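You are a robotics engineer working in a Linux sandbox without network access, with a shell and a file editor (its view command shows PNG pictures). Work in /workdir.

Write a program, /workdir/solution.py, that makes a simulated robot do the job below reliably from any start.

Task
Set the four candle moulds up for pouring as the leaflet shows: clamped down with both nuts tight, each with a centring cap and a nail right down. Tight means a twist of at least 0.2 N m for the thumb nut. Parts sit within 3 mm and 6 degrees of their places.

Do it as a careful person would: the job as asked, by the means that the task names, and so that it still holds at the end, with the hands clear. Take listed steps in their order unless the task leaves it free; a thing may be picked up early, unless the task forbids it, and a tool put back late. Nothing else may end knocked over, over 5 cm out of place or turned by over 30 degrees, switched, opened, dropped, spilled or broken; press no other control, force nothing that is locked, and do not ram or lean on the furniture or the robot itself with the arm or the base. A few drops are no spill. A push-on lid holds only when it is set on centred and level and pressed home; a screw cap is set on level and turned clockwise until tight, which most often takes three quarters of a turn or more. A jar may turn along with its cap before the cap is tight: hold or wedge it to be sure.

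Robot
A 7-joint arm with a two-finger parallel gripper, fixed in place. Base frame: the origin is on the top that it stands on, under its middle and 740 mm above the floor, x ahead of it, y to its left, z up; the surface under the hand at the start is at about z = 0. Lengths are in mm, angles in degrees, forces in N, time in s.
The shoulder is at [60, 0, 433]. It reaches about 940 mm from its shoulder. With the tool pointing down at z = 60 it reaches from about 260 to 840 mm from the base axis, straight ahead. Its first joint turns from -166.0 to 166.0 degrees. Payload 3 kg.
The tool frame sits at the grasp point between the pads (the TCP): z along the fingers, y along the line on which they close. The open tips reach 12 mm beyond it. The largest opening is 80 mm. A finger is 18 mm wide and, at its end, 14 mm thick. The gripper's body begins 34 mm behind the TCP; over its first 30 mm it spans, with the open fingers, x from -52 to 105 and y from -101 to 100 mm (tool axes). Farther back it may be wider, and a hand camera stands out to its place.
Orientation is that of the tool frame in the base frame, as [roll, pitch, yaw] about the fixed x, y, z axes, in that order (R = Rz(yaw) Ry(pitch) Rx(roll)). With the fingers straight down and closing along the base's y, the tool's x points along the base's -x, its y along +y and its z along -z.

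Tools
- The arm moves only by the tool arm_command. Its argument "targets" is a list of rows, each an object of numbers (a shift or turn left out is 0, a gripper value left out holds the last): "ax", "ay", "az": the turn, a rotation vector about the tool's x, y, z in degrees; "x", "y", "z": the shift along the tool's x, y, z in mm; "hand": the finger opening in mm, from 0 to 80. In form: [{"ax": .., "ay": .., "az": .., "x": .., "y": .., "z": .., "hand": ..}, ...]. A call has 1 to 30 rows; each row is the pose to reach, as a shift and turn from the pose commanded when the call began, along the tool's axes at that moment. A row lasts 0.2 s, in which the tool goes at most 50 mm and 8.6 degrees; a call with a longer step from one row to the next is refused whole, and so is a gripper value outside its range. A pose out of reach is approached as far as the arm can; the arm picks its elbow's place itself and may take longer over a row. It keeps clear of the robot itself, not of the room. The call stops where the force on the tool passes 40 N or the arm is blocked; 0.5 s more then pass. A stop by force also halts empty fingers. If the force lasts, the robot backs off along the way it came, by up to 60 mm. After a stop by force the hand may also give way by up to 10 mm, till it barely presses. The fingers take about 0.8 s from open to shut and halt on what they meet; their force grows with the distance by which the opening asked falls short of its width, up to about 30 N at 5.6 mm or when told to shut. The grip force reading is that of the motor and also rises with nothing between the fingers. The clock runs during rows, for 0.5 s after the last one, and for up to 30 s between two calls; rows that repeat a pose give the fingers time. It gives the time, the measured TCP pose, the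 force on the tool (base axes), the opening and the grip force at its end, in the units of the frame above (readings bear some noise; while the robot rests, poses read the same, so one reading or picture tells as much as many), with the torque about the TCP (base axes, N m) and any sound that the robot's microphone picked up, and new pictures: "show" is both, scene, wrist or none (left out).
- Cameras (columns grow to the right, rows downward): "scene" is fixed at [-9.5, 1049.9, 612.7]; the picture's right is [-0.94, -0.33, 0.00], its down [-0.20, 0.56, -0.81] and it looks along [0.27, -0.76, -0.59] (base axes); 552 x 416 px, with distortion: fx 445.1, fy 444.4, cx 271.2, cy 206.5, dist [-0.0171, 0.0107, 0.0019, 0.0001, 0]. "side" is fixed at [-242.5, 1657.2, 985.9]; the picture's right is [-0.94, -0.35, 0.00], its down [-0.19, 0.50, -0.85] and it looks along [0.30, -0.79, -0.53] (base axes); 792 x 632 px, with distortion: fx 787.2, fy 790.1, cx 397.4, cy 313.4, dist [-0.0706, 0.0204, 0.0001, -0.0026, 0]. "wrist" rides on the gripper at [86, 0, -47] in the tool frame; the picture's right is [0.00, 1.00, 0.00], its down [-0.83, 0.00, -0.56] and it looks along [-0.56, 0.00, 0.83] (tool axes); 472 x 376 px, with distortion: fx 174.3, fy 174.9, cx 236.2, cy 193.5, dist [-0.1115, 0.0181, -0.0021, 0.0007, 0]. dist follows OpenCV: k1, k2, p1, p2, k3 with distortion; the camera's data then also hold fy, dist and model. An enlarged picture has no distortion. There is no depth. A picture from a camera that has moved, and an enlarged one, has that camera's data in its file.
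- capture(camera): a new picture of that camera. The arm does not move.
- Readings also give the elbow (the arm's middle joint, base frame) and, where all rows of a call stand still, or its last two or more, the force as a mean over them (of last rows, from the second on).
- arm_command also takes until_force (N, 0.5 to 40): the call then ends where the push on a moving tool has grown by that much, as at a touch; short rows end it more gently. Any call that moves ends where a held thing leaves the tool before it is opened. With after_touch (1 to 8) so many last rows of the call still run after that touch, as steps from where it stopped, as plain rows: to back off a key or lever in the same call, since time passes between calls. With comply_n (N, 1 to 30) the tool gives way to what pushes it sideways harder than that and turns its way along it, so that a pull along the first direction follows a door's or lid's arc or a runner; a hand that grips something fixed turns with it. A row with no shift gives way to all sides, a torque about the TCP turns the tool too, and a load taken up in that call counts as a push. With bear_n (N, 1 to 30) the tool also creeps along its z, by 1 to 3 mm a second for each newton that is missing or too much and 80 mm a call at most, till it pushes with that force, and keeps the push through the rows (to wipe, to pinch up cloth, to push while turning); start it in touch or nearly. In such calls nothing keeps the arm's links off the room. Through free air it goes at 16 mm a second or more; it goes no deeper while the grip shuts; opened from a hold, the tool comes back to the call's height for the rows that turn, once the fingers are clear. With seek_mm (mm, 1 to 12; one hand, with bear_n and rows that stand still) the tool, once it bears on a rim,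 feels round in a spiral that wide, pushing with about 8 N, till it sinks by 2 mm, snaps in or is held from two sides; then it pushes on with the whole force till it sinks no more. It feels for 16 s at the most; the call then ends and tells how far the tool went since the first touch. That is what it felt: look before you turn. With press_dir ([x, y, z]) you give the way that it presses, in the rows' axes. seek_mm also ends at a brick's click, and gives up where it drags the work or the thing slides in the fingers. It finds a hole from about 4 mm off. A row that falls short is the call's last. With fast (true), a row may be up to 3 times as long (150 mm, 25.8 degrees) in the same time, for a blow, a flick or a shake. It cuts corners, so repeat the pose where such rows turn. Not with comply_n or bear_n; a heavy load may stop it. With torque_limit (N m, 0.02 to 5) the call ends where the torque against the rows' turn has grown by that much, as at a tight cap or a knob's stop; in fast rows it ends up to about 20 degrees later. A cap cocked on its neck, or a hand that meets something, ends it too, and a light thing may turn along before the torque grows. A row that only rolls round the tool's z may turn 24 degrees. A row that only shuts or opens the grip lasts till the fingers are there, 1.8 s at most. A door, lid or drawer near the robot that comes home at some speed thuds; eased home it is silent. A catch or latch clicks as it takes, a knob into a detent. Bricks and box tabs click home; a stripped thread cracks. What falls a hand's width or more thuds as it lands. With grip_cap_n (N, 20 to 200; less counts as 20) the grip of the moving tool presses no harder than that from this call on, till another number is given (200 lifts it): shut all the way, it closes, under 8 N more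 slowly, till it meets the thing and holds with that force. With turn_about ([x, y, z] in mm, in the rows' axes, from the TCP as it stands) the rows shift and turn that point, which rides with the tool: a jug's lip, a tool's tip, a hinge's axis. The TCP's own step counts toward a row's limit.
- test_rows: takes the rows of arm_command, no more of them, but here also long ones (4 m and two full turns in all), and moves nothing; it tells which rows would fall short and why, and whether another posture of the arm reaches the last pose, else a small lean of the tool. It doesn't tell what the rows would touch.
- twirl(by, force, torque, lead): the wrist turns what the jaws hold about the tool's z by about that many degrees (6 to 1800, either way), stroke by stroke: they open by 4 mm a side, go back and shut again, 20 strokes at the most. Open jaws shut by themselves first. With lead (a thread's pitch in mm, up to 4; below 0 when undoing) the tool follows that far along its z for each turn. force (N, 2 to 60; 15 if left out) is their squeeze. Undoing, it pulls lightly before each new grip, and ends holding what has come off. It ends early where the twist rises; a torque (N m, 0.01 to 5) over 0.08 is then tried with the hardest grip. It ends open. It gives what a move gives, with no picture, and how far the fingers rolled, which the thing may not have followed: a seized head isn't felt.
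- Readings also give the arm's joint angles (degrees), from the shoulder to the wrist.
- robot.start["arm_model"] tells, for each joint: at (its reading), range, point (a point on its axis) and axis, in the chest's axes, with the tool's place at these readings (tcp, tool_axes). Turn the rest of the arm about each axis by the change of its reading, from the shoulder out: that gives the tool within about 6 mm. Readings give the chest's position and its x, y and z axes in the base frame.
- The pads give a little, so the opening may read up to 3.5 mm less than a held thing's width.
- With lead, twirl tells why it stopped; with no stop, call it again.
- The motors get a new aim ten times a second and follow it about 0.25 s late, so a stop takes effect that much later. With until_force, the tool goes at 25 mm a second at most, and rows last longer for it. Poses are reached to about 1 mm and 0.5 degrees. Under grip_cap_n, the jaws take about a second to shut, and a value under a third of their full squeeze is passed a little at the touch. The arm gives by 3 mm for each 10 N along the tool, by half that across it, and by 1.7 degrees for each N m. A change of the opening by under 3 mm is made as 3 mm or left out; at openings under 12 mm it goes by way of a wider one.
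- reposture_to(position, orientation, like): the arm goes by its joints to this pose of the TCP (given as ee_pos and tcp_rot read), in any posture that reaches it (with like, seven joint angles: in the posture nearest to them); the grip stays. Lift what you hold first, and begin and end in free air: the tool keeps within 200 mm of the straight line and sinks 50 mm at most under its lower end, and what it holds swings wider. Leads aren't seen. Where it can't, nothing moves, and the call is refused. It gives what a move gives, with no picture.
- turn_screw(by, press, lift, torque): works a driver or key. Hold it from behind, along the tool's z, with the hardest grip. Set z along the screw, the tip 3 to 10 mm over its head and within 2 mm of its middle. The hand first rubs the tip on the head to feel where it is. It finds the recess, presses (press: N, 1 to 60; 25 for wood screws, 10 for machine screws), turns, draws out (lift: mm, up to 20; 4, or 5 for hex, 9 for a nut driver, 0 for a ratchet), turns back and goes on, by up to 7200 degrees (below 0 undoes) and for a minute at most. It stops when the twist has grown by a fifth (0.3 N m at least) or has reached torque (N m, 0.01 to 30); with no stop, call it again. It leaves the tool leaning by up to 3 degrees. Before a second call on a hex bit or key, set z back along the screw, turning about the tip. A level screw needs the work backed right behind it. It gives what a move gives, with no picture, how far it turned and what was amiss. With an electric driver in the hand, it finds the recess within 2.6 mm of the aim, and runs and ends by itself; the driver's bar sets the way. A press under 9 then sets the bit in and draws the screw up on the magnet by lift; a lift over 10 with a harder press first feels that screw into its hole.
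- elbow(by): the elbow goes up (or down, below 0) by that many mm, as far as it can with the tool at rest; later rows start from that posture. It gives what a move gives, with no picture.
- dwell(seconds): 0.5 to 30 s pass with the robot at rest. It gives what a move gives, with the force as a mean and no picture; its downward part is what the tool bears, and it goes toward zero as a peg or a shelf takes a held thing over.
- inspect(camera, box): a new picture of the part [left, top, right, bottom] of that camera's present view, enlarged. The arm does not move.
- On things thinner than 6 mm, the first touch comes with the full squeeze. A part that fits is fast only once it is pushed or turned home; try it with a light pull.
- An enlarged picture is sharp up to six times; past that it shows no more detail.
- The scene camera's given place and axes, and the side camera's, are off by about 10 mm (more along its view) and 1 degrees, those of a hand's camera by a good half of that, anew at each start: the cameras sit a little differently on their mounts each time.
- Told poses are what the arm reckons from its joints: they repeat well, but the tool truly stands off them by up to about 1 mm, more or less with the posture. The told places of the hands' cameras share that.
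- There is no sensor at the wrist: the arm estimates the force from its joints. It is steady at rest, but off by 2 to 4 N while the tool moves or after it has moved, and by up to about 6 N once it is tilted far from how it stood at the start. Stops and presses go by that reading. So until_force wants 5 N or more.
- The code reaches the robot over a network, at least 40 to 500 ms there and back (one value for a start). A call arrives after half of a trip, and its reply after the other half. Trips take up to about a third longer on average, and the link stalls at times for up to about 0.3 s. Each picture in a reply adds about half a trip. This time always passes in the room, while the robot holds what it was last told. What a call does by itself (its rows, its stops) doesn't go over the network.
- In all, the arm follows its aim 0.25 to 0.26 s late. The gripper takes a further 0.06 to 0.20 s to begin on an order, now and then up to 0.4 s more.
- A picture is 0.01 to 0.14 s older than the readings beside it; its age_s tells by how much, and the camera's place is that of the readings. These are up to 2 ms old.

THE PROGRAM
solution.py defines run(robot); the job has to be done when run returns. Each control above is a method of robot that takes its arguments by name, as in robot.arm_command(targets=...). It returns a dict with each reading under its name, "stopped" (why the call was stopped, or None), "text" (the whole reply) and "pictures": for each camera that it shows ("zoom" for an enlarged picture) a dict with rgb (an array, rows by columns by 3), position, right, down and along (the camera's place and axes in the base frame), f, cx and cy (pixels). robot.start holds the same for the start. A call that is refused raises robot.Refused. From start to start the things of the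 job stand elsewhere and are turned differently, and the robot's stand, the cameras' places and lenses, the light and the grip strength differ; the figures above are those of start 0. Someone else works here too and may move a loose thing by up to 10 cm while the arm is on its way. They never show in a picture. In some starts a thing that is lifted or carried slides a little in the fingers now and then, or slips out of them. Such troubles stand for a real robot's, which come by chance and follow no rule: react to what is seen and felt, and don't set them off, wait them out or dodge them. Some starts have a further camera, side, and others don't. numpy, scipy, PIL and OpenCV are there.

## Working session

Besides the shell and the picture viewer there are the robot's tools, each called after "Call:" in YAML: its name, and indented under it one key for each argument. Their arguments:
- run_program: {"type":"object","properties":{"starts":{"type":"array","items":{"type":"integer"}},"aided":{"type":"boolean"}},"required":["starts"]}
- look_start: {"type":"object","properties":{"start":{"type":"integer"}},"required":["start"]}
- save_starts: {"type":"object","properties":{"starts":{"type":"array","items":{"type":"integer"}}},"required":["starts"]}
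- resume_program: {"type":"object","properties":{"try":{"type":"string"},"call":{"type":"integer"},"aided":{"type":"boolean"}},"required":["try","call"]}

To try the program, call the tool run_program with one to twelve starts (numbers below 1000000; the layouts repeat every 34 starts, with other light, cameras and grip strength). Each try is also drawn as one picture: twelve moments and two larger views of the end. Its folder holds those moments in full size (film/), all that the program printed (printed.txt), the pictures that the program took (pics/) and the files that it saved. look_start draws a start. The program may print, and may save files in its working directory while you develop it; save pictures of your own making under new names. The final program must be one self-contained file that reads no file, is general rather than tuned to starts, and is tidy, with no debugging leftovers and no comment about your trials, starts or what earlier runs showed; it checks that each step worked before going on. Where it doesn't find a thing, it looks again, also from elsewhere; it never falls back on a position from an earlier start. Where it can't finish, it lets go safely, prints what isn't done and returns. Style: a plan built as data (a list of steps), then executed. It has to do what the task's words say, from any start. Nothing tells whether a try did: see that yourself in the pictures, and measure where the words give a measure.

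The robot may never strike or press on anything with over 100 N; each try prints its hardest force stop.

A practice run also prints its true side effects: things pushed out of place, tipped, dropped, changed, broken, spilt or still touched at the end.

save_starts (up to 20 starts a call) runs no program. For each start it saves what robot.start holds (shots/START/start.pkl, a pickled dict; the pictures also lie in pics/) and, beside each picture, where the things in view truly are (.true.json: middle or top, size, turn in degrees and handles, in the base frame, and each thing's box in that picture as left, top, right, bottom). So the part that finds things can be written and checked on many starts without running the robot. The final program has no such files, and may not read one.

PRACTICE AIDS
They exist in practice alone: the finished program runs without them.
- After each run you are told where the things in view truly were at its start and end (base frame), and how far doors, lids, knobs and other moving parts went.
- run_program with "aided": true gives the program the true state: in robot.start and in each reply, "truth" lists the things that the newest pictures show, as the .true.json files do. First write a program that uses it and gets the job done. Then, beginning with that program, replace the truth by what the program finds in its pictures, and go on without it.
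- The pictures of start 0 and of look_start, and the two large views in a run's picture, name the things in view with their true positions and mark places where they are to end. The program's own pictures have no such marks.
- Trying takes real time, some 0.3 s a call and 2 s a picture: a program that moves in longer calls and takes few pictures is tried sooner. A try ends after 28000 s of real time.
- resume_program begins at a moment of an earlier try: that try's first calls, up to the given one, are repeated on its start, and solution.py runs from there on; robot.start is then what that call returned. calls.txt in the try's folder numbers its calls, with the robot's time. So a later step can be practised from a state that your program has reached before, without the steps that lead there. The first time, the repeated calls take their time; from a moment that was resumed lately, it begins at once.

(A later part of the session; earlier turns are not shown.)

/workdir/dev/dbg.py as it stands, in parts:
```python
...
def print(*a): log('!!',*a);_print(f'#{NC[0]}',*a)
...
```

View /workdir/my/b.png

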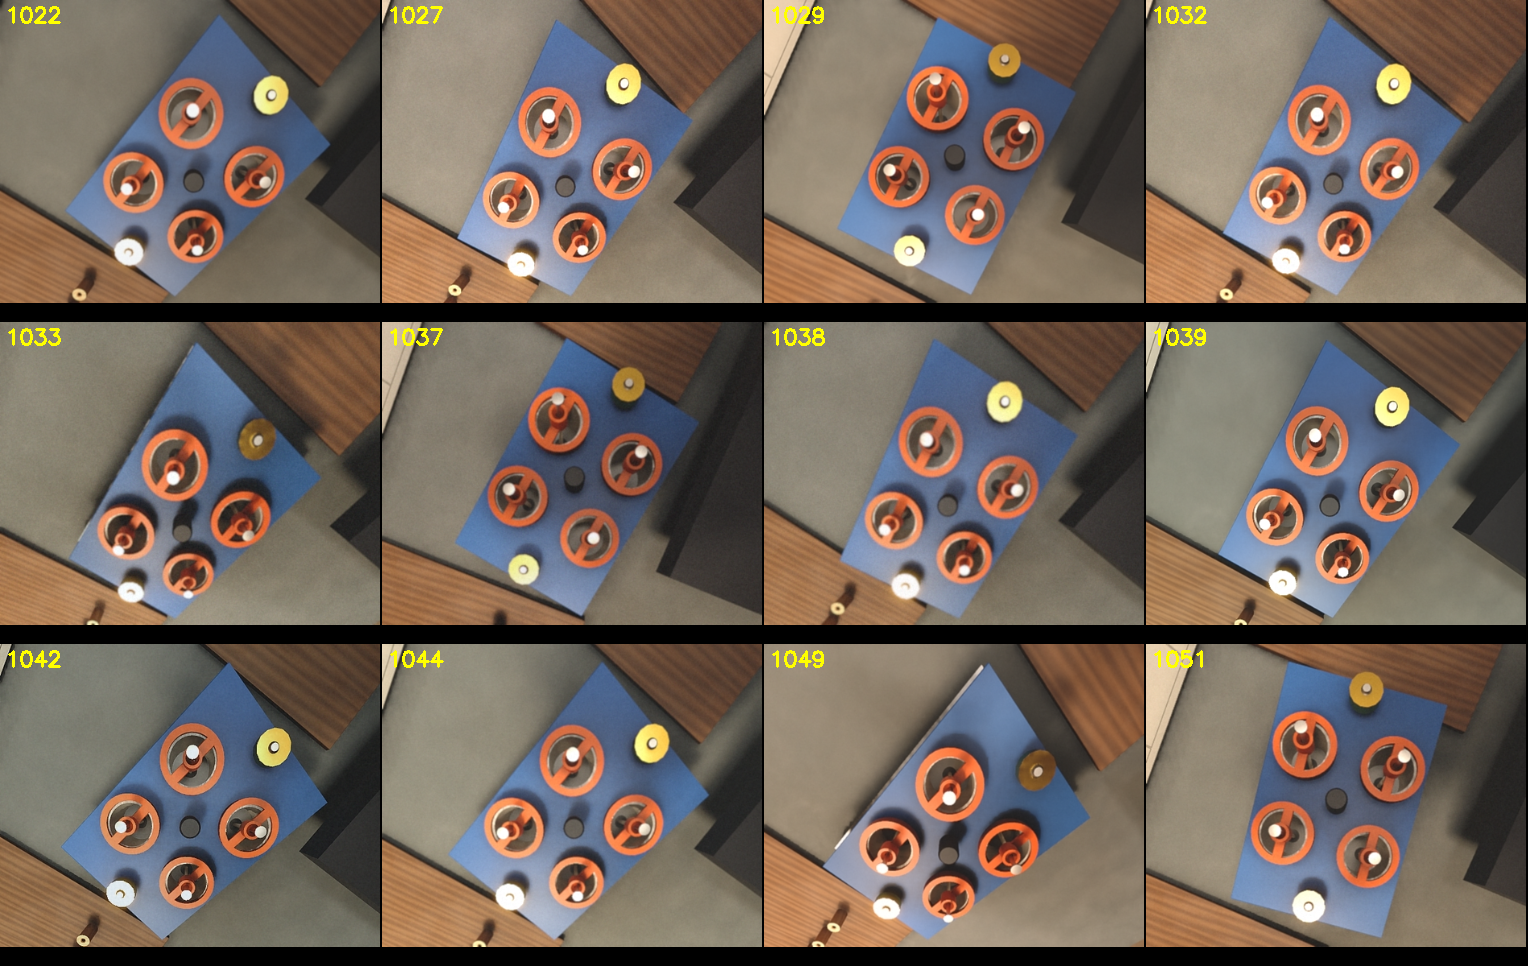

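```bash
cd /workdir && wc -l solution.py && python3 -c "import ast;ast.parse(open('solution.py').read());print('parses')" && md5sum solution.py && ls -d */ | head -30 && find . -name 'solution*.py' -newermt '2000-01-01' -not -path './solution.py' | sort | tail -5 | xargs -r md5sum; grep -nE "open\(|pickle|truth|imwrite|\.save\(|np\.load" solution.py | head
```

```text
2008 solution.py
parses
7fd7a108b7d9d35dcdd5fa9340b9c686  solution.py
dev/
my/
pics/
runs/
shots/
src/
start0/
7fd7a108b7d9d35dcdd5fa9340b9c686  ./runs/034_start1039/solution.py
7fd7a108b7d9d35dcdd5fa9340b9c686  ./runs/034_start1042/solution.py
7fd7a108b7d9d35dcdd5fa9340b9c686  ./runs/034_start1044/solution.py
7fd7a108b7d9d35dcdd5fa9340b9c686  ./runs/034_start1049/solution.py
7fd7a108b7d9d35dcdd5fa9340b9c686  ./runs/034_start1051/solution.py
```

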